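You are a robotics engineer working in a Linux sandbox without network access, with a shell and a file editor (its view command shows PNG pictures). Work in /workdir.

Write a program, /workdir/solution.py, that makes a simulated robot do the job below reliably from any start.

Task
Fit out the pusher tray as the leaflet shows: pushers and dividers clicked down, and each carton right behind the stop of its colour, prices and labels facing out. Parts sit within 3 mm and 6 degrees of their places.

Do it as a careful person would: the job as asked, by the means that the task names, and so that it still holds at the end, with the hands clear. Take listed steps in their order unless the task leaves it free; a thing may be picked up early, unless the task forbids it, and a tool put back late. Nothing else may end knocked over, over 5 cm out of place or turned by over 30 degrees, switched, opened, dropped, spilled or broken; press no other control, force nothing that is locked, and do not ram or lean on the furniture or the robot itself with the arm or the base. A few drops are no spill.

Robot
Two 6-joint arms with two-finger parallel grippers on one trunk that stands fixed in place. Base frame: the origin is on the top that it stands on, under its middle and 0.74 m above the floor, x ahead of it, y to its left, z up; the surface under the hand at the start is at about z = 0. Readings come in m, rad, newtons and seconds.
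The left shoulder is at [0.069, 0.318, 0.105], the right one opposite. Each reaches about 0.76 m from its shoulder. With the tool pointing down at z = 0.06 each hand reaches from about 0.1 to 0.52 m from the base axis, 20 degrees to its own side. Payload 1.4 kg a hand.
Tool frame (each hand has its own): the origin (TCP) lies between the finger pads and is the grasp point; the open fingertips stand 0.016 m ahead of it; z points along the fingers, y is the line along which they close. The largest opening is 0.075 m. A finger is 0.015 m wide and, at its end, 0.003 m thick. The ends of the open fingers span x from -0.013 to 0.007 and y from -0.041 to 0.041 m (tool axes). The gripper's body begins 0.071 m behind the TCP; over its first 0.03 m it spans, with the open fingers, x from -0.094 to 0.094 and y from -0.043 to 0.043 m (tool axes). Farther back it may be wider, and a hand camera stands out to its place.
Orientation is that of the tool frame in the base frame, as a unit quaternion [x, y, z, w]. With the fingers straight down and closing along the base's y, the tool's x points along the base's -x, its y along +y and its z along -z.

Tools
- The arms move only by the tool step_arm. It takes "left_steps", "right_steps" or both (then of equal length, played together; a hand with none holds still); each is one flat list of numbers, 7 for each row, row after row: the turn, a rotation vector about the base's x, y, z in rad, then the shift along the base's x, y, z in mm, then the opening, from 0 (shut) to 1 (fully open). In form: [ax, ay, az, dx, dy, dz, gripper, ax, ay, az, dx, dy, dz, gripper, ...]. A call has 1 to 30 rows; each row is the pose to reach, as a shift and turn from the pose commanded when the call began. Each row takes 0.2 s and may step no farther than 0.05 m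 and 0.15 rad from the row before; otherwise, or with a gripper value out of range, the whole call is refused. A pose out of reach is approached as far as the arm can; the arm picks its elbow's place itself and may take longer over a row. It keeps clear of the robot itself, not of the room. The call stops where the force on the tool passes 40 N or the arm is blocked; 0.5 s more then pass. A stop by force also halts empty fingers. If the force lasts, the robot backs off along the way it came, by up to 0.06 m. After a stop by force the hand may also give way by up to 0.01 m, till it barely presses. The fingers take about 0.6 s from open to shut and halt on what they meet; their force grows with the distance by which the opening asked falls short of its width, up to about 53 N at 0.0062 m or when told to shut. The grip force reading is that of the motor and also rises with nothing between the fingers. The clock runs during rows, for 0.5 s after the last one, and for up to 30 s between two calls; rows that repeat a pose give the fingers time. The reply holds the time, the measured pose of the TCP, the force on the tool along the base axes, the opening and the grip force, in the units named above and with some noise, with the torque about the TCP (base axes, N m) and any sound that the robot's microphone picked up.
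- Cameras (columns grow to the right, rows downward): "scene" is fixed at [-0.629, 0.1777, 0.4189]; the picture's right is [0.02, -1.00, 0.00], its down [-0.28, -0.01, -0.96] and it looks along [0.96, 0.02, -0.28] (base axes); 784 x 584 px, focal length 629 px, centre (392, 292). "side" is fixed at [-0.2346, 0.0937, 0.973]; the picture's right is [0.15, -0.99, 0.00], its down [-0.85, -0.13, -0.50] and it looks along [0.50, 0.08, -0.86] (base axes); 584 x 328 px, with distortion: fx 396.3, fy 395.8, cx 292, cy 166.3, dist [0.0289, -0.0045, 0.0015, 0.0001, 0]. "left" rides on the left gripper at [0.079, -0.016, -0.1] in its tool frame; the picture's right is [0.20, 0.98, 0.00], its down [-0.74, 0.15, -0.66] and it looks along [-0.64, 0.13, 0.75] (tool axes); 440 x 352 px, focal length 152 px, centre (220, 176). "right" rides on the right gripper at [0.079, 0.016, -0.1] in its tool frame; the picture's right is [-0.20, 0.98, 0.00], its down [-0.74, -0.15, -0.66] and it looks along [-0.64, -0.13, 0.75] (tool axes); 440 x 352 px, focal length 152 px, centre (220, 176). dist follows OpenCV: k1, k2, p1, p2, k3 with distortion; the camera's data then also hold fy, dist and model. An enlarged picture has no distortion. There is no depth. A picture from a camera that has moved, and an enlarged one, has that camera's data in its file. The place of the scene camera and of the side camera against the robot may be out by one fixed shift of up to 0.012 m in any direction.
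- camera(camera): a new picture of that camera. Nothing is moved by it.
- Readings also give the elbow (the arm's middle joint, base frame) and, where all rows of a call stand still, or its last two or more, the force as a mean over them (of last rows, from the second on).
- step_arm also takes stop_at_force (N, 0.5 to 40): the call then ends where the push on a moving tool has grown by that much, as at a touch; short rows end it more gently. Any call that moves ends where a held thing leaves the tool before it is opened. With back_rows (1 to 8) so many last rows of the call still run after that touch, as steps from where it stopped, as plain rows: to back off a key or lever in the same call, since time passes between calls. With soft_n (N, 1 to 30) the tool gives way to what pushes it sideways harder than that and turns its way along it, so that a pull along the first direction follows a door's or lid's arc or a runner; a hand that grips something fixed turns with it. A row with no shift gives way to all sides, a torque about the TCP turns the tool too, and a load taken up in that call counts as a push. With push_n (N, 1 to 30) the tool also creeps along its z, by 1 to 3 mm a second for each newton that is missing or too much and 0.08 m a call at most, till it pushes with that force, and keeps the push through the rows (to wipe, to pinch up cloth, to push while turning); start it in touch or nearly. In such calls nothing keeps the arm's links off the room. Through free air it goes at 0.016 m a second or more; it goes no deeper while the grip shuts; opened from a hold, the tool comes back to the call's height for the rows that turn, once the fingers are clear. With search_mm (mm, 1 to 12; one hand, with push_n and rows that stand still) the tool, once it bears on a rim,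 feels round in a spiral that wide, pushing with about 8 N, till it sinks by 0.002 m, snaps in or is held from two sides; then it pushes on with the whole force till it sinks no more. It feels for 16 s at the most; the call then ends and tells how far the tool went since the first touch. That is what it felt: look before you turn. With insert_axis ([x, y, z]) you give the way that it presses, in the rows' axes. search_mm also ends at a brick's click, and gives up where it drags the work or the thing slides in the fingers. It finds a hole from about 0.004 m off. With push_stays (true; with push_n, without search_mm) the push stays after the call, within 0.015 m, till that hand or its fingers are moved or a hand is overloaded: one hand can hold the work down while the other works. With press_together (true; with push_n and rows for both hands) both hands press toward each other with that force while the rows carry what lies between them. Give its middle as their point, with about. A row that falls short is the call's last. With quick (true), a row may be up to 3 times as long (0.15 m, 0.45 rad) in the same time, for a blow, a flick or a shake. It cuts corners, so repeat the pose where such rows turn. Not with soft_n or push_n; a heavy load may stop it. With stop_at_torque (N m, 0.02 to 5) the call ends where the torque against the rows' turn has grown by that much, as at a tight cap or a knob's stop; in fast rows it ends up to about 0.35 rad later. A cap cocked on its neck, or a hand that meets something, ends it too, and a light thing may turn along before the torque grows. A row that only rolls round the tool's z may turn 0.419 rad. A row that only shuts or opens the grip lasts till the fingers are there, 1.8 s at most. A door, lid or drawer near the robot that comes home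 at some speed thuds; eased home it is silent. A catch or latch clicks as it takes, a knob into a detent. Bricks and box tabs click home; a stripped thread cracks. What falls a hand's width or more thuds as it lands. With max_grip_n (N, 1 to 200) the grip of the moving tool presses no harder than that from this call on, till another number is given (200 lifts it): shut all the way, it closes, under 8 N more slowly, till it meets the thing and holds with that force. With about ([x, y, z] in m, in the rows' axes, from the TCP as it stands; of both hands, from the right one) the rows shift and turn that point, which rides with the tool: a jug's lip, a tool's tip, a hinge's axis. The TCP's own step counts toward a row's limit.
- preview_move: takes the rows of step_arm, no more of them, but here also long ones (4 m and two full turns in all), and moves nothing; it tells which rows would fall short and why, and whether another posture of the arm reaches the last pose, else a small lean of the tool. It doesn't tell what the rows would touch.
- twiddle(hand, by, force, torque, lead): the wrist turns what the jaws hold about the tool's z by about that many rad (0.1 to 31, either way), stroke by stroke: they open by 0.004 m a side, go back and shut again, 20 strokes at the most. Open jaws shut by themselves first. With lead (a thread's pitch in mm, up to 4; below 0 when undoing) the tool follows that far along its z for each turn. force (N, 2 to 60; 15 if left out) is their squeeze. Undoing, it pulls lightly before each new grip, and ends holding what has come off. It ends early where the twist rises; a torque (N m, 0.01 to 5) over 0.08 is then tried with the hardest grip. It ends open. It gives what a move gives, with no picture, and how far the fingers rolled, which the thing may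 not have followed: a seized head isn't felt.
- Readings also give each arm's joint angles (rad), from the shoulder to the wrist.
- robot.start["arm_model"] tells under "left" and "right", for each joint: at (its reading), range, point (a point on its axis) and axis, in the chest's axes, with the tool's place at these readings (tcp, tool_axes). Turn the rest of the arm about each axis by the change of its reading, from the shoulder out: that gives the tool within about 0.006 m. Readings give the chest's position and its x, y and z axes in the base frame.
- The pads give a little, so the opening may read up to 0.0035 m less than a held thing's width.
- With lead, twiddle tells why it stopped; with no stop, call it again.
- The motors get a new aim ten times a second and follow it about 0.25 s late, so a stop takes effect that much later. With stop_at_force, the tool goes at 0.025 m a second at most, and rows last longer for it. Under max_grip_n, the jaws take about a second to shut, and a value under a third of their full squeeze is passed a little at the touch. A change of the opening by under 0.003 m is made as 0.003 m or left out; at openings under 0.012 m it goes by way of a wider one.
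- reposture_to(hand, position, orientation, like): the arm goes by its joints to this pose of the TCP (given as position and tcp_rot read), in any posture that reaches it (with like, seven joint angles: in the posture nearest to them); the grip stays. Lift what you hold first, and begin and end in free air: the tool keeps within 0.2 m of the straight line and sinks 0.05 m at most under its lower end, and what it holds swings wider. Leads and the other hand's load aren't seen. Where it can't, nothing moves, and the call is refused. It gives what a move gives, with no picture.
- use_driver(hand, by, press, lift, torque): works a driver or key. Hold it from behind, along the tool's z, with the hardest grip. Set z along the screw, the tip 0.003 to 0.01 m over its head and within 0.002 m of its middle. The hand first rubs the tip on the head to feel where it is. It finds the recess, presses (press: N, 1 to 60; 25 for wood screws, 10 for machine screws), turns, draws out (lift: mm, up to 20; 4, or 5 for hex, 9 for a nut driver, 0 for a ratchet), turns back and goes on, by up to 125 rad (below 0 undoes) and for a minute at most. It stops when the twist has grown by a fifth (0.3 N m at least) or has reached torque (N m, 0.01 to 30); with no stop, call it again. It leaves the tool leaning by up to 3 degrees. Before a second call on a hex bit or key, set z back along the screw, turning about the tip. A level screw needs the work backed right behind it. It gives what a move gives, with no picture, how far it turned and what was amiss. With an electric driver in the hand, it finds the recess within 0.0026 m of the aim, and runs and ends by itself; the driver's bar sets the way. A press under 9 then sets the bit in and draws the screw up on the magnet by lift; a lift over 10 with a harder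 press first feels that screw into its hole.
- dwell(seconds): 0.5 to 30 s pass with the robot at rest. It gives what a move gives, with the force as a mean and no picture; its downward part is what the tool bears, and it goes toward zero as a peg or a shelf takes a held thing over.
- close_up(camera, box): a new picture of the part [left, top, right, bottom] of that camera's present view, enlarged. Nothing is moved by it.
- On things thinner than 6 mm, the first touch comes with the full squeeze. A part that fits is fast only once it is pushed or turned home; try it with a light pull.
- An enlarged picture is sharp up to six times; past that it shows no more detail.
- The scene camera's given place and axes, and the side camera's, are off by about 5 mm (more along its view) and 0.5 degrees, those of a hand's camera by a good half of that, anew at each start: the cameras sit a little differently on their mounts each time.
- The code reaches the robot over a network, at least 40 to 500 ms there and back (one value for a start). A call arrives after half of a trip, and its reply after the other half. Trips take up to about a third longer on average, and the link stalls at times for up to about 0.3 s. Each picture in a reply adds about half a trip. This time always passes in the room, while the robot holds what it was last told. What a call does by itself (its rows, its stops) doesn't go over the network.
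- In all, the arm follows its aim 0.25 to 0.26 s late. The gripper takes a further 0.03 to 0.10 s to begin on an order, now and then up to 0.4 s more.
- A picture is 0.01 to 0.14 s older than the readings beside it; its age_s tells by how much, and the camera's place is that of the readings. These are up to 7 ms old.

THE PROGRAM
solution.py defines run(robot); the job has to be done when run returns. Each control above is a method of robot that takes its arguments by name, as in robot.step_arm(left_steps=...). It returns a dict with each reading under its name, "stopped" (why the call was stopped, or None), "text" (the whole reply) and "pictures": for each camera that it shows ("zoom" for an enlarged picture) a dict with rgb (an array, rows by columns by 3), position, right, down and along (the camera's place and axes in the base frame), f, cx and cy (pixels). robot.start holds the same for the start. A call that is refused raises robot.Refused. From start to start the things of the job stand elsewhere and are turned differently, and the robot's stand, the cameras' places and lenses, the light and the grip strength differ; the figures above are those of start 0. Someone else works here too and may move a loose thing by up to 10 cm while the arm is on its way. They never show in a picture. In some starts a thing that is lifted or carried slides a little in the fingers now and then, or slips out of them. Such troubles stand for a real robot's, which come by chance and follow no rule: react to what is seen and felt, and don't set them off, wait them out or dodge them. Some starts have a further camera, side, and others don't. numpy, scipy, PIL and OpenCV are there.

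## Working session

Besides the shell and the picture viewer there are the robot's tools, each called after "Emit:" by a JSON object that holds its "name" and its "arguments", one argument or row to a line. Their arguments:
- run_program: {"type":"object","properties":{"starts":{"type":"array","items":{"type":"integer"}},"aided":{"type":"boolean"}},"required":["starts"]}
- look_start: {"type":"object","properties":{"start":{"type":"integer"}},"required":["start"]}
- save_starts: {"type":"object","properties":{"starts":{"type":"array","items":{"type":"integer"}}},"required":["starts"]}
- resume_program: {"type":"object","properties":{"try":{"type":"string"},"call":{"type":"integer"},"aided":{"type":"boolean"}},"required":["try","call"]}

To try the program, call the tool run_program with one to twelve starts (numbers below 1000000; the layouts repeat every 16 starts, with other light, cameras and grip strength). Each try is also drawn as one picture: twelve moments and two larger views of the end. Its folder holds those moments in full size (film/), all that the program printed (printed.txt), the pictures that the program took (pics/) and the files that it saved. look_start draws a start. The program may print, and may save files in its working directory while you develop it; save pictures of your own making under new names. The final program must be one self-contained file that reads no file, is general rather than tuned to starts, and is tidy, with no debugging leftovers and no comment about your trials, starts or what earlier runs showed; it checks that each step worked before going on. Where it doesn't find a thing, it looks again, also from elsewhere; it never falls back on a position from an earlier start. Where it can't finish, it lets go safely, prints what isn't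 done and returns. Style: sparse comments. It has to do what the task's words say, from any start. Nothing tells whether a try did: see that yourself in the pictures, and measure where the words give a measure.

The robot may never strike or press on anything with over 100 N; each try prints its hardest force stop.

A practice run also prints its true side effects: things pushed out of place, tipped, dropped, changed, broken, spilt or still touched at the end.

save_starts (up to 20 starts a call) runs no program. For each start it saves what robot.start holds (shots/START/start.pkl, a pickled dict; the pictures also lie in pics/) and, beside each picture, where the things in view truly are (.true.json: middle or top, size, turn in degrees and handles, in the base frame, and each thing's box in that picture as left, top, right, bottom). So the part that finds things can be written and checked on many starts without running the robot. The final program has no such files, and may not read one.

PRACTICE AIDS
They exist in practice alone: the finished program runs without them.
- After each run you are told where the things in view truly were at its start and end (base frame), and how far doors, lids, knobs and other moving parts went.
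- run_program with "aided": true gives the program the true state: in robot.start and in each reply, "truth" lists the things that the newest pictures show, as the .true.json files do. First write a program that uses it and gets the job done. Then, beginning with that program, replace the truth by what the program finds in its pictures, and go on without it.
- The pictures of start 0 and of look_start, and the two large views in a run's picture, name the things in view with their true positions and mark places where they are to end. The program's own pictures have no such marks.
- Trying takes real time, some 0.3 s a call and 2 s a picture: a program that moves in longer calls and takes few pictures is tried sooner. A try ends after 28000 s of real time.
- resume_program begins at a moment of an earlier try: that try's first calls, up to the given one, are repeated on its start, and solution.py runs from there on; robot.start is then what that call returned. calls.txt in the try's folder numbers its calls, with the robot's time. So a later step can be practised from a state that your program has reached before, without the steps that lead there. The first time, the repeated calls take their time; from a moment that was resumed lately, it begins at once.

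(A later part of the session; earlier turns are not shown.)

Emit:
{"name": "run_program", "arguments": {
  "starts": [1008,1010,1011,1012,1013,1014,1015,1017,1018,1020,1022,1023],
  "aided": false
}}

```text
start 1008: the program ran to its end; ended at 2074 s after 908 calls; force stops 0; side effects: none; picture: runs/034_start1008/film.png
truly, at the start (base frame, m): shelf tray middle [0.368, 0.171, 0.013], turned -138.0 degrees; red lane stop middle [0.373, 0.401, 0.034], turned -116.0 degrees; hot spice carton middle [0.167, 0.055, 0.048], turned -142.0 degrees; green lane stop middle [0.44, 0.542, 0.034], turned -116.0 degrees; stew spice carton middle [0.187, 0.228, 0.048], turned -158.0 degrees; blue lane stop middle [0.406, 0.471, 0.034], turned -116.0 degrees; fish spice carton middle [0.065, 0.117, 0.048], turned -157.0 degrees; pusher track middle [0.256, -0.171, 0.017], turned -144.0 degrees; pusher track middle [0.275, -0.059, 0.017], turned -128.0 degrees; pusher track middle [0.299, 0.027, 0.017], turned 43.0 degrees; shelf divider middle [0.548, 0.233, 0.026], turned -145.0 degrees; shelf divider middle [0.579, 0.287, 0.026], turned -131.0 degrees; shelf divider middle [0.586, 0.341, 0.026], turned -137.0 degrees; shelf divider middle [0.661, 0.371, 0.026], turned -149.0 degrees; pusher paddle middle [0.28, -0.204, 0.033], slid to 0.0002 (shut 0.0, open 0.114); pusher paddle middle [0.308, -0.084, 0.033], slid to 0.0002 (shut 0.0, open 0.114)
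truly, at the end (base frame, m): shelf tray middle [0.368, 0.171, 0.013], turned -138.0 degrees; red lane stop middle [0.358, 0.278, 0.034], turned -137.0 degrees; hot spice carton middle [0.369, 0.264, 0.07], turned -137.0 degrees; green lane stop middle [0.316, 0.24, 0.034], turned -138.0 degrees; stew spice carton middle [0.328, 0.228, 0.07], turned -138.0 degrees; blue lane stop middle [0.269, 0.197, 0.034], turned -137.0 degrees; fish spice carton middle [0.279, 0.183, 0.07], turned -137.0 degrees; pusher track middle [0.377, 0.173, 0.029], turned -138.0 degrees; pusher track middle [0.33, 0.13, 0.029], turned -138.0 degrees; pusher track middle [0.419, 0.211, 0.029], turned -138.0 degrees; shelf divider middle [0.304, 0.107, 0.038], turned -138.0 degrees; shelf divider middle [0.355, 0.153, 0.038], turned -138.0 degrees; shelf divider middle [0.399, 0.193, 0.038], turned -138.0 degrees; shelf divider middle [0.438, 0.228, 0.038], turned -138.0 degrees; stop holder middle [0.408, 0.469, 0.012], turned -116.0 degrees; pusher paddle middle [0.405, 0.142, 0.045], slid to 0.0002 (shut 0.0, open 0.114)
truly, parts that move: pusher paddle slides from 0 (shut) to 114 (open) mm: 0.2 at the start, 0.2 to 0.2 on the way, 0.2 at the end
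All parts are fitted.

start 1010: the program ran to its end; ended at 2126 s after 934 calls; force stops 0; side effects: none; picture: runs/034_start1010/film.png
truly, at the start (base frame, m): shelf tray middle [0.421, 0.23, 0.013], turned -138.0 degrees; red lane stop middle [0.351, 0.427, 0.034], turned -136.0 degrees; hot spice carton middle [0.222, 0.106, 0.048], turned -142.0 degrees; green lane stop middle [0.464, 0.534, 0.034], turned -136.0 degrees; stew spice carton middle [0.224, 0.242, 0.048], turned -46.0 degrees; blue lane stop middle [0.407, 0.48, 0.034], turned -136.0 degrees; fish spice carton middle [0.133, 0.176, 0.048], turned -118.0 degrees; pusher track middle [0.358, 0.065, 0.017], turned -133.0 degrees; pusher track middle [0.313, -0.018, 0.017], turned -124.0 degrees; pusher track middle [0.23, -0.147, 0.017], turned -133.0 degrees; shelf divider middle [0.585, 0.279, 0.026], turned -141.0 degrees; shelf divider middle [0.624, 0.318, 0.026], turned -134.0 degrees; shelf divider middle [0.61, 0.391, 0.026], turned -139.0 degrees; shelf divider middle [0.665, 0.473, 0.026], turned -170.0 degrees; pusher paddle middle [0.26, -0.175, 0.033], slid to 0.0002 (shut 0.0, open 0.114); pusher paddle middle [0.348, -0.041, 0.033], slid to 0.0002 (shut 0.0, open 0.114)
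truly, at the end (base frame, m): shelf tray middle [0.421, 0.23, 0.013], turned -138.0 degrees; red lane stop middle [0.411, 0.338, 0.034], turned -139.0 degrees; hot spice carton middle [0.422, 0.324, 0.07], turned -140.0 degrees; green lane stop middle [0.368, 0.3, 0.034], turned -138.0 degrees; stew spice carton middle [0.38, 0.286, 0.07], turned -139.0 degrees; blue lane stop middle [0.322, 0.257, 0.034], turned -138.0 degrees; fish spice carton middle [0.332, 0.243, 0.07], turned -138.0 degrees; pusher track middle [0.471, 0.27, 0.029], turned -138.0 degrees; pusher track middle [0.429, 0.233, 0.029], turned -138.0 degrees; pusher track middle [0.382, 0.19, 0.029], turned -138.0 degrees; shelf divider middle [0.49, 0.287, 0.038], turned -138.0 degrees; shelf divider middle [0.452, 0.253, 0.038], turned -138.0 degrees; shelf divider middle [0.407, 0.213, 0.038], turned -138.0 degrees; shelf divider middle [0.356, 0.167, 0.038], turned 42.0 degrees; stop holder middle [0.406, 0.48, 0.012], turned -136.0 degrees; pusher paddle middle [0.409, 0.159, 0.045], slid to 0.0002 (shut 0.0, open 0.114)
truly, parts that move: pusher paddle slides from 0 (shut) to 114 (open) mm: 0.2 at the start, 0.2 to 0.2 on the way, 0.2 at the end
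All parts are fitted.

start 1011: the program ran to its end; ended at 7385 s after 3000 calls; force stops 0; side effects: none; picture: runs/034_start1011/film.png
truly, at the start (base frame, m): shelf tray middle [0.383, 0.105, 0.013], turned -132.0 degrees; red lane stop middle [0.388, 0.372, 0.034], turned -155.0 degrees; hot spice carton middle [0.079, -0.127, 0.048], turned -107.0 degrees; green lane stop middle [0.529, 0.439, 0.034], turned -155.0 degrees; stew spice carton middle [0.187, 0.146, 0.048], turned -110.0 degrees; blue lane stop middle [0.458, 0.405, 0.034], turned -155.0 degrees; fish spice carton middle [0.089, 0.106, 0.048], turned -164.0 degrees; pusher track middle [0.516, 0.018, 0.017], turned 120.0 degrees; pusher track middle [0.143, -0.071, 0.017], turned -137.0 degrees; pusher track middle [0.293, -0.263, 0.017], turned -115.0 degrees; shelf divider middle [0.544, 0.163, 0.026], turned -135.0 degrees; shelf divider middle [0.56, 0.21, 0.005], turned 43.0 degrees; shelf divider middle [0.656, 0.19, 0.026], turned -136.0 degrees; shelf divider middle [0.661, 0.313, 0.026], turned -146.0 degrees; pusher paddle middle [0.33, -0.28, 0.033], slid to 0.0002 (shut 0.0, open 0.114); stop holder middle [0.458, 0.405, 0.012], turned -155.0 degrees
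truly, at the end (base frame, m): shelf tray middle [0.383, 0.105, 0.013], turned -132.0 degrees; red lane stop middle [0.362, 0.211, 0.034], turned -132.0 degrees; hot spice carton middle [0.079, -0.127, 0.048], turned -107.0 degrees; green lane stop middle [0.324, 0.169, 0.034], turned -132.0 degrees; stew spice carton middle [0.187, 0.146, 0.048], turned -110.0 degrees; blue lane stop middle [0.281, 0.121, 0.034], turned 48.0 degrees; fish spice carton middle [0.089, 0.106, 0.048], turned -164.0 degrees; pusher track middle [0.391, 0.109, 0.029], turned -132.0 degrees; pusher track middle [0.349, 0.061, 0.029], turned -132.0 degrees; pusher track middle [0.429, 0.15, 0.029], turned -132.0 degrees; shelf divider middle [0.326, 0.035, 0.038], turned -132.0 degrees; shelf divider middle [0.446, 0.17, 0.038], turned -132.0 degrees; shelf divider middle [0.371, 0.086, 0.038], turned -132.0 degrees; shelf divider middle [0.411, 0.131, 0.038], turned -132.0 degrees; stop holder middle [0.457, 0.406, 0.012], turned -154.0 degrees
truly, parts that move: pusher paddle slides from 0 (shut) to 114 (open) mm: 0.2 at the start, 0.2 to 0.2 on the way, 0.2 at the end
Trying again: the right arm stopped short (stopped in row 4 (right hand): the held thing left the tool; the commanded pose is now the measured one).
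Trying again: the left arm stopped short (stopped in row 10 (left hand): the held thing left the tool; the commanded pose is now the measured one).
Trying again: the blue stop is the wrong way round.
Trying again: the blue stop is the wrong way round.
Trying again: the blue stop does not go in.
Trying again: the blue stop is the wrong way round.
Trying again: the blue stop is the wrong way round.
Trying again: the blue stop does not go in.
Trying again: the blue stop is the wrong way round.
Trying again: the blue stop is the wrong way round.
Trying again: the blue stop is the wrong way round.
Trying again: the blue stop is the wrong way round.
Trying again: the blue stop is the wrong way round.
Trying again: the blue stop is the wrong way round.
Trying again: the blue stop is the wrong way round.
Trying again: the blue stop is the wrong way round.
Trying again: the blue stop is the wrong way round.
Trying again: the blue stop is the wrong way round.
Trying again: the blue stop is the wrong way round.
Trying again: the blue stop is the wrong way round.
Trying again: the blue stop is the wrong way round.
Trying again: the blue stop is the wrong way round.
Trying again: the blue stop is the wrong way round.
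Trying again: the blue stop does not go in.
Trying again: the blue stop is the wrong way round.
Trying again: the blue stop is the wrong way round.
Trying again: the blue stop is the wrong way round.
Trying again: the blue stop is the wrong way round.
Trying again: the blue stop is the wrong way round.
Trying again: the blue stop is the wrong way round.
Not fitted: blue stop, red carton, green carton, blue carton.

start 1012: the program ran to its end; ended at 2291 s after 926 calls; force stops 0; side effects: none; picture: runs/034_start1012/film.png
truly, at the start (base frame, m): shelf tray middle [0.443, 0.204, 0.013], turned -138.0 degrees; red lane stop middle [0.346, 0.41, 0.034], turned -150.0 degrees; hot spice carton middle [0.095, 0.086, 0.048], turned -107.0 degrees; green lane stop middle [0.481, 0.488, 0.034], turned -150.0 degrees; stew spice carton middle [0.288, 0.098, 0.048], turned -25.0 degrees; blue lane stop middle [0.413, 0.449, 0.034], turned -150.0 degrees; fish spice carton middle [0.156, 0.182, 0.048], turned -166.0 degrees; pusher track middle [0.412, 0.004, 0.017], turned -134.0 degrees; pusher track middle [0.347, -0.035, 0.017], turned -135.0 degrees; pusher track middle [0.257, -0.085, 0.017], turned -132.0 degrees; shelf divider middle [0.631, 0.231, 0.026], turned -129.0 degrees; shelf divider middle [0.664, 0.271, 0.026], turned -132.0 degrees; shelf divider middle [0.662, 0.339, 0.026], turned -141.0 degrees; shelf divider middle [0.699, 0.398, 0.026], turned -117.0 degrees; pusher paddle middle [0.288, -0.112, 0.033], slid to 0.0002 (shut 0.0, open 0.114); pusher paddle middle [0.376, -0.065, 0.033], slid to 0.0002 (shut 0.0, open 0.114)
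truly, at the end (base frame, m): shelf tray middle [0.443, 0.204, 0.013], turned -138.0 degrees; red lane stop middle [0.433, 0.311, 0.034], turned -138.0 degrees; hot spice carton middle [0.446, 0.299, 0.07], turned -138.0 degrees; green lane stop middle [0.391, 0.274, 0.034], turned -138.0 degrees; stew spice carton middle [0.403, 0.26, 0.07], turned -141.0 degrees; blue lane stop middle [0.344, 0.231, 0.034], turned -138.0 degrees; fish spice carton middle [0.355, 0.217, 0.07], turned -135.0 degrees; pusher track middle [0.493, 0.244, 0.029], turned -138.0 degrees; pusher track middle [0.452, 0.207, 0.029], turned -138.0 degrees; pusher track middle [0.405, 0.164, 0.029], turned -138.0 degrees; shelf divider middle [0.379, 0.141, 0.038], turned -138.0 degrees; shelf divider middle [0.43, 0.186, 0.038], turned -138.0 degrees; shelf divider middle [0.474, 0.227, 0.038], turned -138.0 degrees; shelf divider middle [0.513, 0.262, 0.038], turned -138.0 degrees; stop holder middle [0.414, 0.449, 0.012], turned -150.0 degrees; pusher paddle middle [0.432, 0.133, 0.045], slid to 0.0002 (shut 0.0, open 0.114)
truly, parts that move: pusher paddle slides from 0 (shut) to 114 (open) mm: 0.2 at the start, 0.2 to 0.2 on the way, 0.2 at the end
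All parts are fitted.

start 1013: the program ran to its end; ended at 2232 s after 1033 calls; force stops 0; side effects: none; picture: runs/034_start1013/film.png
truly, at the start (base frame, m): shelf tray middle [0.242, 0.254, 0.013], turned -97.0 degrees; red lane stop middle [0.216, 0.446, 0.034], turned -74.0 degrees; hot spice carton middle [0.222, 0.025, 0.048], turned -60.0 degrees; green lane stop middle [0.173, 0.596, 0.034], turned -74.0 degrees; stew spice carton middle [0.083, 0.163, 0.048], turned -20.0 degrees; blue lane stop middle [0.195, 0.521, 0.034], turned -74.0 degrees; fish spice carton middle [0.111, 0.009, 0.048], turned -94.0 degrees; pusher track middle [0.388, 0.082, 0.017], turned -78.0 degrees; pusher track middle [0.359, 0.015, 0.017], turned -90.0 degrees; pusher track middle [0.207, -0.13, 0.017], turned 145.0 degrees; shelf divider middle [0.37, 0.4, 0.026], turned -90.0 degrees; shelf divider middle [0.368, 0.445, 0.026], turned -88.0 degrees; shelf divider middle [0.378, 0.492, 0.026], turned -87.0 degrees; shelf divider middle [0.479, 0.541, 0.026], turned -89.0 degrees; stop holder middle [0.195, 0.521, 0.012], turned -74.0 degrees; pusher paddle middle [0.183, -0.164, 0.033], slid to 0.0002 (shut 0.0, open 0.114)
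truly, at the end (base frame, m): shelf tray middle [0.265, 0.25, 0.013], turned -97.0 degrees; red lane stop middle [0.188, 0.325, 0.034], turned -97.0 degrees; hot spice carton middle [0.205, 0.321, 0.07], turned -98.0 degrees; green lane stop middle [0.18, 0.269, 0.034], turned -97.0 degrees; stew spice carton middle [0.197, 0.267, 0.07], turned -97.0 degrees; blue lane stop middle [0.172, 0.205, 0.034], turned -97.0 degrees; fish spice carton middle [0.189, 0.204, 0.07], turned -97.0 degrees; pusher track middle [0.262, 0.194, 0.029], turned -97.0 degrees; pusher track middle [0.277, 0.313, 0.029], turned -97.0 degrees; pusher track middle [0.27, 0.257, 0.029], turned -97.0 degrees; shelf divider middle [0.274, 0.287, 0.038], turned -97.0 degrees; shelf divider middle [0.258, 0.16, 0.038], turned -97.0 degrees; shelf divider middle [0.281, 0.339, 0.038], turned -97.0 degrees; shelf divider middle [0.266, 0.228, 0.038], turned -97.0 degrees; stop holder middle [0.193, 0.52, 0.012], turned -74.0 degrees
truly, parts that move: pusher paddle slides from 0 (shut) to 114 (open) mm: 0.2 at the start, 0.2 to 0.2 on the way, 0.2 at the end
Trying again: the left arm stopped short (stopped in row 7 (left hand): the held thing left the tool; the commanded pose is now the measured one).
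All parts are fitted.

start 1014: the program ran to its end; ended at 2647 s after 1023 calls; force stops 0; side effects: none; picture: runs/034_start1014/film.png
truly, at the start (base frame, m): shelf tray middle [0.387, 0.143, 0.013], turned -130.0 degrees; red lane stop middle [0.453, 0.352, 0.034], turned -115.0 degrees; hot spice carton middle [0.105, 0.051, 0.048], turned -167.0 degrees; green lane stop middle [0.521, 0.493, 0.034], turned -115.0 degrees; stew spice carton middle [0.215, 0.22, 0.048], turned -116.0 degrees; blue lane stop middle [0.487, 0.423, 0.034], turned -115.0 degrees; fish spice carton middle [0.144, 0.12, 0.048], turned -148.0 degrees; pusher track middle [0.511, 0.028, 0.017], turned 127.0 degrees; pusher track middle [0.184, -0.056, 0.017], turned -164.0 degrees; pusher track middle [0.274, 0.018, 0.017], turned -143.0 degrees; shelf divider middle [0.554, 0.207, 0.026], turned -148.0 degrees; shelf divider middle [0.621, 0.249, 0.026], turned -136.0 degrees; shelf divider middle [0.63, 0.291, 0.026], turned -134.0 degrees; shelf divider middle [0.693, 0.359, 0.026], turned -110.0 degrees; stop holder middle [0.487, 0.423, 0.012], turned -115.0 degrees; pusher paddle middle [0.196, -0.096, 0.033], slid to 0.0002 (shut 0.0, open 0.114)
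truly, at the end (base frame, m): shelf tray middle [0.387, 0.143, 0.013], turned -130.0 degrees; red lane stop middle [0.362, 0.249, 0.034], turned -130.0 degrees; hot spice carton middle [0.376, 0.237, 0.07], turned -131.0 degrees; green lane stop middle [0.326, 0.205, 0.034], turned -130.0 degrees; stew spice carton middle [0.34, 0.193, 0.07], turned -130.0 degrees; blue lane stop middle [0.285, 0.157, 0.034], turned -130.0 degrees; fish spice carton middle [0.297, 0.144, 0.07], turned -130.0 degrees; pusher track middle [0.354, 0.098, 0.029], turned -130.0 degrees; pusher track middle [0.431, 0.189, 0.029], turned -130.0 degrees; pusher track middle [0.395, 0.147, 0.029], turned -130.0 degrees; shelf divider middle [0.448, 0.209, 0.038], turned -130.0 degrees; shelf divider middle [0.415, 0.17, 0.038], turned -130.0 degrees; shelf divider middle [0.332, 0.072, 0.038], turned -130.0 degrees; shelf divider middle [0.376, 0.124, 0.038], turned -130.0 degrees; stop holder middle [0.486, 0.423, 0.012], turned -115.0 degrees
truly, parts that move: pusher paddle slides from 0 (shut) to 114 (open) mm: 0.2 at the start, 0.2 to 0.2 on the way, 0.2 at the end
Trying again: the pusher is not where it was.
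Trying again: the green carton does not sit right.
All parts are fitted.

start 1015: the program ran to its end; ended at 1884 s after 824 calls; force stops 0; side effects: none; picture: runs/034_start1015/film.png
truly, at the start (base frame, m): shelf tray middle [0.342, 0.104, 0.013], turned -93.0 degrees; red lane stop middle [0.18, 0.291, 0.034], turned -104.0 degrees; hot spice carton middle [0.239, -0.256, 0.048], turned -114.0 degrees; green lane stop middle [0.217, 0.442, 0.034], turned -104.0 degrees; stew spice carton middle [0.158, 0.014, 0.048], turned -125.0 degrees; blue lane stop middle [0.198, 0.366, 0.034], turned -104.0 degrees; fish spice carton middle [0.227, -0.147, 0.048], turned 7.0 degrees; pusher track middle [0.441, -0.056, 0.017], turned -83.0 degrees; pusher track middle [0.427, -0.143, 0.017], turned -80.0 degrees; pusher track middle [0.36, -0.262, 0.017], turned -50.0 degrees; shelf divider middle [0.363, 0.258, 0.026], turned -89.0 degrees; shelf divider middle [0.39, 0.312, 0.026], turned -91.0 degrees; shelf divider middle [0.479, 0.358, 0.026], turned -84.0 degrees; shelf divider middle [0.409, 0.436, 0.026], turned -77.0 degrees; pusher paddle middle [0.391, -0.236, 0.033], slid to 0.0002 (shut 0.0, open 0.114); pusher paddle middle [0.467, -0.135, 0.033], slid to 0.0002 (shut 0.0, open 0.114)
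truly, at the end (base frame, m): shelf tray middle [0.342, 0.104, 0.013], turned -93.0 degrees; red lane stop middle [0.259, 0.172, 0.034], turned -93.0 degrees; hot spice carton middle [0.277, 0.172, 0.07], turned -93.0 degrees; green lane stop middle [0.256, 0.116, 0.034], turned -93.0 degrees; stew spice carton middle [0.273, 0.116, 0.07], turned -93.0 degrees; blue lane stop middle [0.253, 0.052, 0.034], turned -93.0 degrees; fish spice carton middle [0.27, 0.053, 0.07], turned -94.0 degrees; pusher track middle [0.347, 0.111, 0.029], turned -93.0 degrees; pusher track middle [0.344, 0.048, 0.029], turned -93.0 degrees; pusher track middle [0.35, 0.167, 0.029], turned -93.0 degrees; shelf divider middle [0.351, 0.193, 0.038], turned -93.0 degrees; shelf divider middle [0.348, 0.141, 0.038], turned -93.0 degrees; shelf divider middle [0.345, 0.082, 0.038], turned -93.0 degrees; shelf divider middle [0.342, 0.014, 0.038], turned -93.0 degrees; stop holder middle [0.195, 0.367, 0.012], turned -105.0 degrees; pusher paddle middle [0.391, 0.165, 0.045], slid to 0.0002 (shut 0.0, open 0.114)
truly, parts that move: pusher paddle slides from 0 (shut) to 114 (open) mm: 0.2 at the start, 0.2 to 0.2 on the way, 0.2 at the end
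All parts are fitted.

start 1017: the program ran to its end; ended at 2187 s after 971 calls; force stops 0; side effects: none; picture: runs/034_start1017/film.png
truly, at the start (base frame, m): shelf tray middle [0.395, 0.185, 0.013], turned -141.0 degrees; red lane stop middle [0.372, 0.398, 0.034], turned -139.0 degrees; hot spice carton middle [0.144, -0.127, 0.048], turned -126.0 degrees; green lane stop middle [0.489, 0.5, 0.034], turned -139.0 degrees; stew spice carton middle [0.237, 0.119, 0.048], turned -45.0 degrees; blue lane stop middle [0.43, 0.449, 0.034], turned -139.0 degrees; fish spice carton middle [0.205, 0.02, 0.048], turned 175.0 degrees; pusher track middle [0.343, 0.002, 0.017], turned -122.0 degrees; pusher track middle [0.335, -0.098, 0.017], turned -138.0 degrees; pusher track middle [0.256, -0.196, 0.017], turned 8.0 degrees; shelf divider middle [0.588, 0.208, 0.026], turned -136.0 degrees; shelf divider middle [0.615, 0.233, 0.026], turned -135.0 degrees; shelf divider middle [0.647, 0.277, 0.005], turned -131.0 degrees; shelf divider middle [0.722, 0.311, 0.026], turned -124.0 degrees; pusher paddle middle [0.363, -0.129, 0.033], slid to 0.0002 (shut 0.0, open 0.114); stop holder middle [0.43, 0.449, 0.012], turned -139.0 degrees
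truly, at the end (base frame, m): shelf tray middle [0.395, 0.185, 0.013], turned -141.0 degrees; red lane stop middle [0.389, 0.292, 0.034], turned -141.0 degrees; hot spice carton middle [0.402, 0.28, 0.07], turned -140.0 degrees; green lane stop middle [0.345, 0.257, 0.034], turned -141.0 degrees; stew spice carton middle [0.356, 0.243, 0.07], turned -140.0 degrees; blue lane stop middle [0.297, 0.216, 0.034], turned -141.0 degrees; fish spice carton middle [0.306, 0.201, 0.07], turned -140.0 degrees; pusher track middle [0.354, 0.146, 0.029], turned -141.0 degrees; pusher track middle [0.403, 0.187, 0.029], turned -141.0 degrees; pusher track middle [0.447, 0.222, 0.029], turned -141.0 degrees; shelf divider middle [0.328, 0.125, 0.038], turned -141.0 degrees; shelf divider middle [0.38, 0.168, 0.038], turned -141.0 degrees; shelf divider middle [0.467, 0.239, 0.038], turned -141.0 degrees; shelf divider middle [0.426, 0.206, 0.038], turned -141.0 degrees; stop holder middle [0.432, 0.447, 0.012], turned -140.0 degrees; pusher paddle middle [0.38, 0.114, 0.045], slid to 0.0002 (shut 0.0, open 0.114)
truly, parts that move: pusher paddle slides from 0 (shut) to 114 (open) mm: 0.2 at the start, 0.2 to 0.2 on the way, 0.2 at the end
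Trying again: the left hand did not get hold of the divider.
Trying again: the left arm stopped short (stopped in row 2 (left hand): the held thing left the tool; the commanded pose is now the measured one).
Trying again: the left hand did not get hold of the divider.
Trying again: the divider is not where it was.
All parts are fitted.

start 1018: the program ran to its end; ended at 2499 s after 1059 calls; force stops 0; side effects: none; picture: runs/034_start1018/film.png
truly, at the start (base frame, m): shelf tray middle [0.24, 0.121, 0.013], turned -137.0 degrees; red lane stop middle [0.352, 0.313, 0.034], turned -125.0 degrees; hot spice carton middle [-0.111, -0.014, 0.048], turned -123.0 degrees; green lane stop middle [0.441, 0.441, 0.034], turned -125.0 degrees; stew spice carton middle [0.029, 0.14, 0.048], turned 117.0 degrees; blue lane stop middle [0.396, 0.377, 0.034], turned -125.0 degrees; fish spice carton middle [0.01, -0.121, 0.048], turned -138.0 degrees; pusher track middle [0.136, -0.018, 0.017], turned 50.0 degrees; pusher track middle [-0.167, -0.114, 0.017], turned -110.0 degrees; pusher track middle [0.312, -0.018, 0.017], turned 140.0 degrees; shelf divider middle [0.359, 0.196, 0.026], turned -135.0 degrees; shelf divider middle [0.449, 0.211, 0.026], turned -134.0 degrees; shelf divider middle [0.474, 0.233, 0.026], turned -135.0 degrees; shelf divider middle [0.545, 0.305, 0.026], turned -150.0 degrees; stop holder middle [0.396, 0.377, 0.012], turned -125.0 degrees; pusher paddle middle [0.285, -0.049, 0.033], slid to 0.0002 (shut 0.0, open 0.114)
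truly, at the end (base frame, m): shelf tray middle [0.24, 0.121, 0.013], turned -136.0 degrees; red lane stop middle [0.227, 0.228, 0.034], turned -136.0 degrees; hot spice carton middle [0.24, 0.216, 0.07], turned -137.0 degrees; green lane stop middle [0.186, 0.189, 0.034], turned -137.0 degrees; stew spice carton middle [0.198, 0.176, 0.07], turned -137.0 degrees; blue lane stop middle [0.14, 0.145, 0.034], turned -136.0 degrees; fish spice carton middle [0.15, 0.131, 0.07], turned -135.0 degrees; pusher track middle [0.202, 0.079, 0.029], turned -136.0 degrees; pusher track middle [0.248, 0.123, 0.029], turned -136.0 degrees; pusher track middle [0.289, 0.162, 0.029], turned -136.0 degrees; shelf divider middle [0.308, 0.18, 0.038], turned -136.0 degrees; shelf divider middle [0.177, 0.056, 0.038], turned -136.0 degrees; shelf divider middle [0.227, 0.103, 0.038], turned -136.0 degrees; shelf divider middle [0.27, 0.144, 0.038], turned -136.0 degrees
truly, parts that move: pusher paddle slides from 0 (shut) to 114 (open) mm: 0.2 at the start, 0.2 to 0.2 on the way, 0.2 at the end
Trying again: the pusher does not sit right.
Trying again: the blue carton does not go in.
All parts are fitted.

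start 1020: the program ran to its end; ended at 2239 s after 910 calls; force stops 0; side effects: none; picture: runs/034_start1020/film.png
truly, at the start (base frame, m): shelf tray middle [0.41, 0.135, 0.013], turned -131.0 degrees; red lane stop middle [0.378, 0.43, 0.034], turned -158.0 degrees; hot spice carton middle [0.209, -0.043, 0.048], turned -150.0 degrees; green lane stop middle [0.522, 0.489, 0.034], turned -158.0 degrees; stew spice carton middle [0.243, 0.045, 0.048], turned 0.0 degrees; blue lane stop middle [0.45, 0.46, 0.034], turned -158.0 degrees; fish spice carton middle [0.111, 0.084, 0.048], turned -140.0 degrees; pusher track middle [0.238, 0.211, 0.017], turned -40.0 degrees; pusher track middle [0.35, -0.084, 0.017], turned -159.0 degrees; pusher track middle [0.306, -0.215, 0.017], turned 56.0 degrees; shelf divider middle [0.562, 0.214, 0.005], turned -136.0 degrees; shelf divider middle [0.615, 0.233, 0.026], turned -135.0 degrees; shelf divider middle [0.621, 0.299, 0.026], turned -146.0 degrees; shelf divider middle [0.662, 0.415, 0.026], turned -141.0 degrees; pusher paddle middle [0.272, -0.192, 0.033], slid to 0.0002 (shut 0.0, open 0.114); pusher paddle middle [0.365, -0.123, 0.033], slid to 0.0002 (shut 0.0, open 0.114)
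truly, at the end (base frame, m): shelf tray middle [0.41, 0.135, 0.013], turned -131.0 degrees; red lane stop middle [0.386, 0.24, 0.034], turned -131.0 degrees; hot spice carton middle [0.398, 0.227, 0.07], turned -131.0 degrees; green lane stop middle [0.349, 0.197, 0.034], turned -131.0 degrees; stew spice carton middle [0.364, 0.185, 0.07], turned -130.0 degrees; blue lane stop middle [0.308, 0.149, 0.034], turned -130.0 degrees; fish spice carton middle [0.319, 0.136, 0.07], turned -130.0 degrees; pusher track middle [0.376, 0.09, 0.029], turned -131.0 degrees; pusher track middle [0.454, 0.181, 0.029], turned -131.0 degrees; pusher track middle [0.418, 0.138, 0.029], turned -131.0 degrees; shelf divider middle [0.471, 0.2, 0.038], turned 49.0 degrees; shelf divider middle [0.354, 0.064, 0.038], turned -131.0 degrees; shelf divider middle [0.398, 0.116, 0.038], turned -131.0 degrees; shelf divider middle [0.437, 0.161, 0.038], turned -131.0 degrees; stop holder middle [0.45, 0.46, 0.012], turned -158.0 degrees
truly, parts that move: pusher paddle slides from 0 (shut) to 114 (open) mm: 0.2 at the start, 0.2 to 0.2 on the way, 0.2 at the end
All parts are fitted.

start 1022: the program ran to its end; ended at 2506 s after 947 calls; force stops 0; side effects: none; picture: runs/034_start1022/film.png
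truly, at the start (base frame, m): shelf tray middle [0.444, 0.207, 0.013], turned -139.0 degrees; red lane stop middle [0.396, 0.375, 0.034], turned -130.0 degrees; hot spice carton middle [0.06, 0.076, 0.048], turned -131.0 degrees; green lane stop middle [0.497, 0.494, 0.034], turned -130.0 degrees; stew spice carton middle [0.282, 0.143, 0.048], turned -117.0 degrees; blue lane stop middle [0.446, 0.435, 0.034], turned -130.0 degrees; fish spice carton middle [0.233, 0.03, 0.048], turned -123.0 degrees; pusher track middle [0.376, 0.048, 0.017], turned 54.0 degrees; pusher track middle [0.344, -0.04, 0.017], turned -127.0 degrees; pusher track middle [0.231, -0.187, 0.017], turned -95.0 degrees; shelf divider middle [0.618, 0.239, 0.026], turned -132.0 degrees; shelf divider middle [0.642, 0.279, 0.026], turned -136.0 degrees; shelf divider middle [0.619, 0.367, 0.026], turned -133.0 degrees; shelf divider middle [0.767, 0.327, 0.026], turned -104.0 degrees; stop holder middle [0.446, 0.435, 0.012], turned -130.0 degrees; pusher paddle middle [0.272, -0.19, 0.033], slid to 0.0002 (shut 0.0, open 0.114)
truly, at the end (base frame, m): shelf tray middle [0.444, 0.207, 0.013], turned -139.0 degrees; red lane stop middle [0.436, 0.314, 0.034], turned -139.0 degrees; hot spice carton middle [0.447, 0.301, 0.07], turned -138.0 degrees; green lane stop middle [0.395, 0.276, 0.034], turned -139.0 degrees; stew spice carton middle [0.245, 0.179, 0.026], turned 93.0 degrees; blue lane stop middle [0.346, 0.235, 0.034], turned -139.0 degrees; fish spice carton middle [0.357, 0.221, 0.07], turned -140.0 degrees; pusher track middle [0.495, 0.246, 0.029], turned -139.0 degrees; pusher track middle [0.453, 0.209, 0.029], turned -139.0 degrees; pusher track middle [0.405, 0.167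, 0.029], turned -139.0 degrees; shelf divider middle [0.379, 0.145, 0.038], turned -139.0 degrees; shelf divider middle [0.476, 0.229, 0.038], turned -139.0 degrees; shelf divider middle [0.43, 0.189, 0.038], turned -139.0 degrees; shelf divider middle [0.515, 0.263, 0.038], turned -139.0 degrees; pusher paddle middle [0.432, 0.136, 0.045], slid to 0.0002 (shut 0.0, open 0.114); pusher paddle middle [0.48, 0.178, 0.045], slid to 0.0002 (shut 0.0, open 0.114)
truly, parts that move: pusher paddle slides from 0 (shut) to 114 (open) mm: 0.2 at the start, 0.2 to 0.2 on the way, 0.2 at the end
Trying again: the left arm stopped short (stopped in row 12 (left hand): the held thing left the tool; the commanded pose is now the measured one).
Trying again: the left arm stopped short (stopped in row 7 (left hand): the held thing left the tool; the commanded pose is now the measured one).
Trying again: the right arm stopped short.
Trying again: the right arm stopped short.
Trying again: the right arm stopped short.
Trying again: the right arm stopped short.
Trying again: the right arm stopped short.
Trying again: the right arm stopped short.
Trying again: the right arm stopped short.
Trying again: the right arm stopped short.
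Trying again: the right arm stopped short.
Trying again: the right arm stopped short.
Trying again: the right arm stopped short.
Trying again: the right arm stopped short.
Trying again: the right arm stopped short.
Trying again: the right arm stopped short.
Trying again: the right arm stopped short.
Trying again: the right arm stopped short.
Trying again: the right arm stopped short.
Trying again: the right arm stopped short.
Trying again: the right arm stopped short.
Trying again: the right arm stopped short.
Trying again: the right arm stopped short.
Trying again: the right arm stopped short.
Trying again: the right arm stopped short.
Trying again: the right arm stopped short.
Trying again: the right arm stopped short.
Trying again: the right arm stopped short.
Trying again: the right arm stopped short.
Trying again: the right arm stopped short.
Not fitted: green carton.

start 1023: the program ran to its end; ended at 4224 s after 1485 calls; force stops 0; side effects: none; picture: runs/034_start1023/film.png
truly, at the start (base frame, m): shelf tray middle [0.226, 0.307, 0.013], turned -93.0 degrees; red lane stop middle [0.163, 0.512, 0.034], turned -91.0 degrees; hot spice carton middle [0.136, 0.023, 0.048], turned -62.0 degrees; green lane stop middle [0.165, 0.668, 0.034], turned -91.0 degrees; stew spice carton middle [0.183, 0.14, 0.048], turned -87.0 degrees; blue lane stop middle [0.164, 0.59, 0.034], turned -91.0 degrees; fish spice carton middle [0.074, 0.133, 0.048], turned -113.0 degrees; pusher track middle [0.362, 0.123, 0.017], turned -93.0 degrees; pusher track middle [0.333, 0.064, 0.017], turned -88.0 degrees; pusher track middle [0.342, -0.094, 0.017], turned -151.0 degrees; shelf divider middle [0.302, 0.451, 0.026], turned -96.0 degrees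; shelf divider middle [0.307, 0.51, 0.026], turned -97.0 degrees; shelf divider middle [0.309, 0.564, 0.026], turned -92.0 degrees; shelf divider middle [0.295, 0.654, 0.026], turned -69.0 degrees; leaflet middle [0.532, 0.397, 0.133], turned -94.0 degrees; pusher paddle middle [0.403, 0.121, 0.033], slid to 0.0002 (shut 0.0, open 0.114)
truly, at the end (base frame, m): shelf tray middle [0.259, 0.307, 0.013], turned -93.0 degrees; red lane stop middle [0.176, 0.376, 0.034], turned -93.0 degrees; hot spice carton middle [0.192, 0.375, 0.07], turned -92.0 degrees; green lane stop middle [0.172, 0.32, 0.034], turned -93.0 degrees; stew spice carton middle [0.189, 0.319, 0.07], turned -93.0 degrees; blue lane stop middle [0.169, 0.256, 0.034], turned -93.0 degrees; fish spice carton middle [0.185, 0.255, 0.07], turned -93.0 degrees; pusher track middle [0.259, 0.251, 0.029], turned -93.0 degrees; pusher track middle [0.263, 0.314, 0.029], turned -93.0 degrees; pusher track middle [0.266, 0.37, 0.03], turned -93.0 degrees; shelf divider middle [0.268, 0.396, 0.038], turned -93.0 degrees; shelf divider middle [0.257, 0.217, 0.038], turned -93.0 degrees; shelf divider middle [0.261, 0.284, 0.038], turned 87.0 degrees; shelf divider middle [0.265, 0.344, 0.038], turned -93.0 degrees; stop holder middle [0.164, 0.591, 0.012], turned -91.0 degrees
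truly, parts that move: pusher paddle slides from 0 (shut) to 114 (open) mm: 0.2 at the start, 0.2 to 0.3 on the way, 0.2 at the end
Trying again: the divider does not go in.
Trying again: the divider does not go in.
Trying again: the left arm stopped short.
Trying again: the divider does not go in.
All parts are fitted.
```

```bash
cd /workdir; ls; ls runs | tail -20; wc -l src/*; cat runs/034_start1011/printed.txt | head -50
```

```text
dev
final.py
final_034.py
pics
runs
shots
solution.py
src
src_023
src_026
src_027
src_028
src_031
src_032
src_033
src_034
start0
v
v.png
033_start134
033_start135
033_start136
033_start138
033_start139
033_start141
033_start142
033_start143
034_start1008
034_start1010
034_start1011
034_start1012
034_start1013
034_start1014
034_start1015
034_start1017
034_start1018
034_start1020
034_start1022
034_start1023
   106 src/00_head.py
    73 src/10_solids.py
    62 src/12_parts.py
    22 src/14_robot.py
   246 src/20_arm.py
   203 src/30_fit.py
    71 src/35_adjust.py
   149 src/40_space.py
   148 src/42_kinds.py
    67 src/45_shot.py
   137 src/47_find.py
   128 src/50_world.py
   340 src/52_survey.py
   232 src/55_plan.py
   462 src/60_hands.py
   177 src/70_job.py
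  2623 total
Trying again: the right arm stopped short (stopped in row 4 (right hand): the held thing left the tool; the commanded pose is now the measured one).
Trying again: the left arm stopped short (stopped in row 10 (left hand): the held thing left the tool; the commanded pose is now the measured one).
Trying again: the blue stop is the wrong way round.
Trying again: the blue stop is the wrong way round.
Trying again: the blue stop does not go in.
Trying again: the blue stop is the wrong way round.
Trying again: the blue stop is the wrong way round.
Trying again: the blue stop does not go in.
Trying again: the blue stop is the wrong way round.
Trying again: the blue stop is the wrong way round.
Trying again: the blue stop is the wrong way round.
Trying again: the blue stop is the wrong way round.
Trying again: the blue stop is the wrong way round.
Trying again: the blue stop is the wrong way round.
Trying again: the blue stop is the wrong way round.
Trying again: the blue stop is the wrong way round.
Trying again: the blue stop is the wrong way round.
Trying again: the blue stop is the wrong way round.
Trying again: the blue stop is the wrong way round.
Trying again: the blue stop is the wrong way round.
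Trying again: the blue stop is the wrong way round.
Trying again: the blue stop is the wrong way round.
Trying again: the blue stop is the wrong way round.
Trying again: the blue stop does not go in.
Trying again: the blue stop is the wrong way round.
Trying again: the blue stop is the wrong way round.
Trying again: the blue stop is the wrong way round.
Trying again: the blue stop is the wrong way round.
Trying again: the blue stop is the wrong way round.
Trying again: the blue stop is the wrong way round.
Not fitted: blue stop, red carton, green carton, blue carton.
```

```bash
cd /workdir; cat runs/034_start1022/printed.txt | head -50; ls runs/034_start1022; wc -l runs/034_start1022/calls.txt
```

```text
Trying again: the left arm stopped short (stopped in row 12 (left hand): the held thing left the tool; the commanded pose is now the measured one).
Trying again: the left arm stopped short (stopped in row 7 (left hand): the held thing left the tool; the commanded pose is now the measured one).
Trying again: the right arm stopped short.
Trying again: the right arm stopped short.
Trying again: the right arm stopped short.
Trying again: the right arm stopped short.
Trying again: the right arm stopped short.
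Trying again: the right arm stopped short.
Trying again: the right arm stopped short.
Trying again: the right arm stopped short.
Trying again: the right arm stopped short.
Trying again: the right arm stopped short.
Trying again: the right arm stopped short.
Trying again: the right arm stopped short.
Trying again: the right arm stopped short.
Trying again: the right arm stopped short.
Trying again: the right arm stopped short.
Trying again: the right arm stopped short.
Trying again: the right arm stopped short.
Trying again: the right arm stopped short.
Trying again: the right arm stopped short.
Trying again: the right arm stopped short.
Trying again: the right arm stopped short.
Trying again: the right arm stopped short.
Trying again: the right arm stopped short.
Trying again: the right arm stopped short.
Trying again: the right arm stopped short.
Trying again: the right arm stopped short.
Trying again: the right arm stopped short.
Trying again: the right arm stopped short.
Not fitted: green carton.
calls.txt
film
film.png
pics
printed.txt
solution.py
947 runs/034_start1022/calls.txt
```

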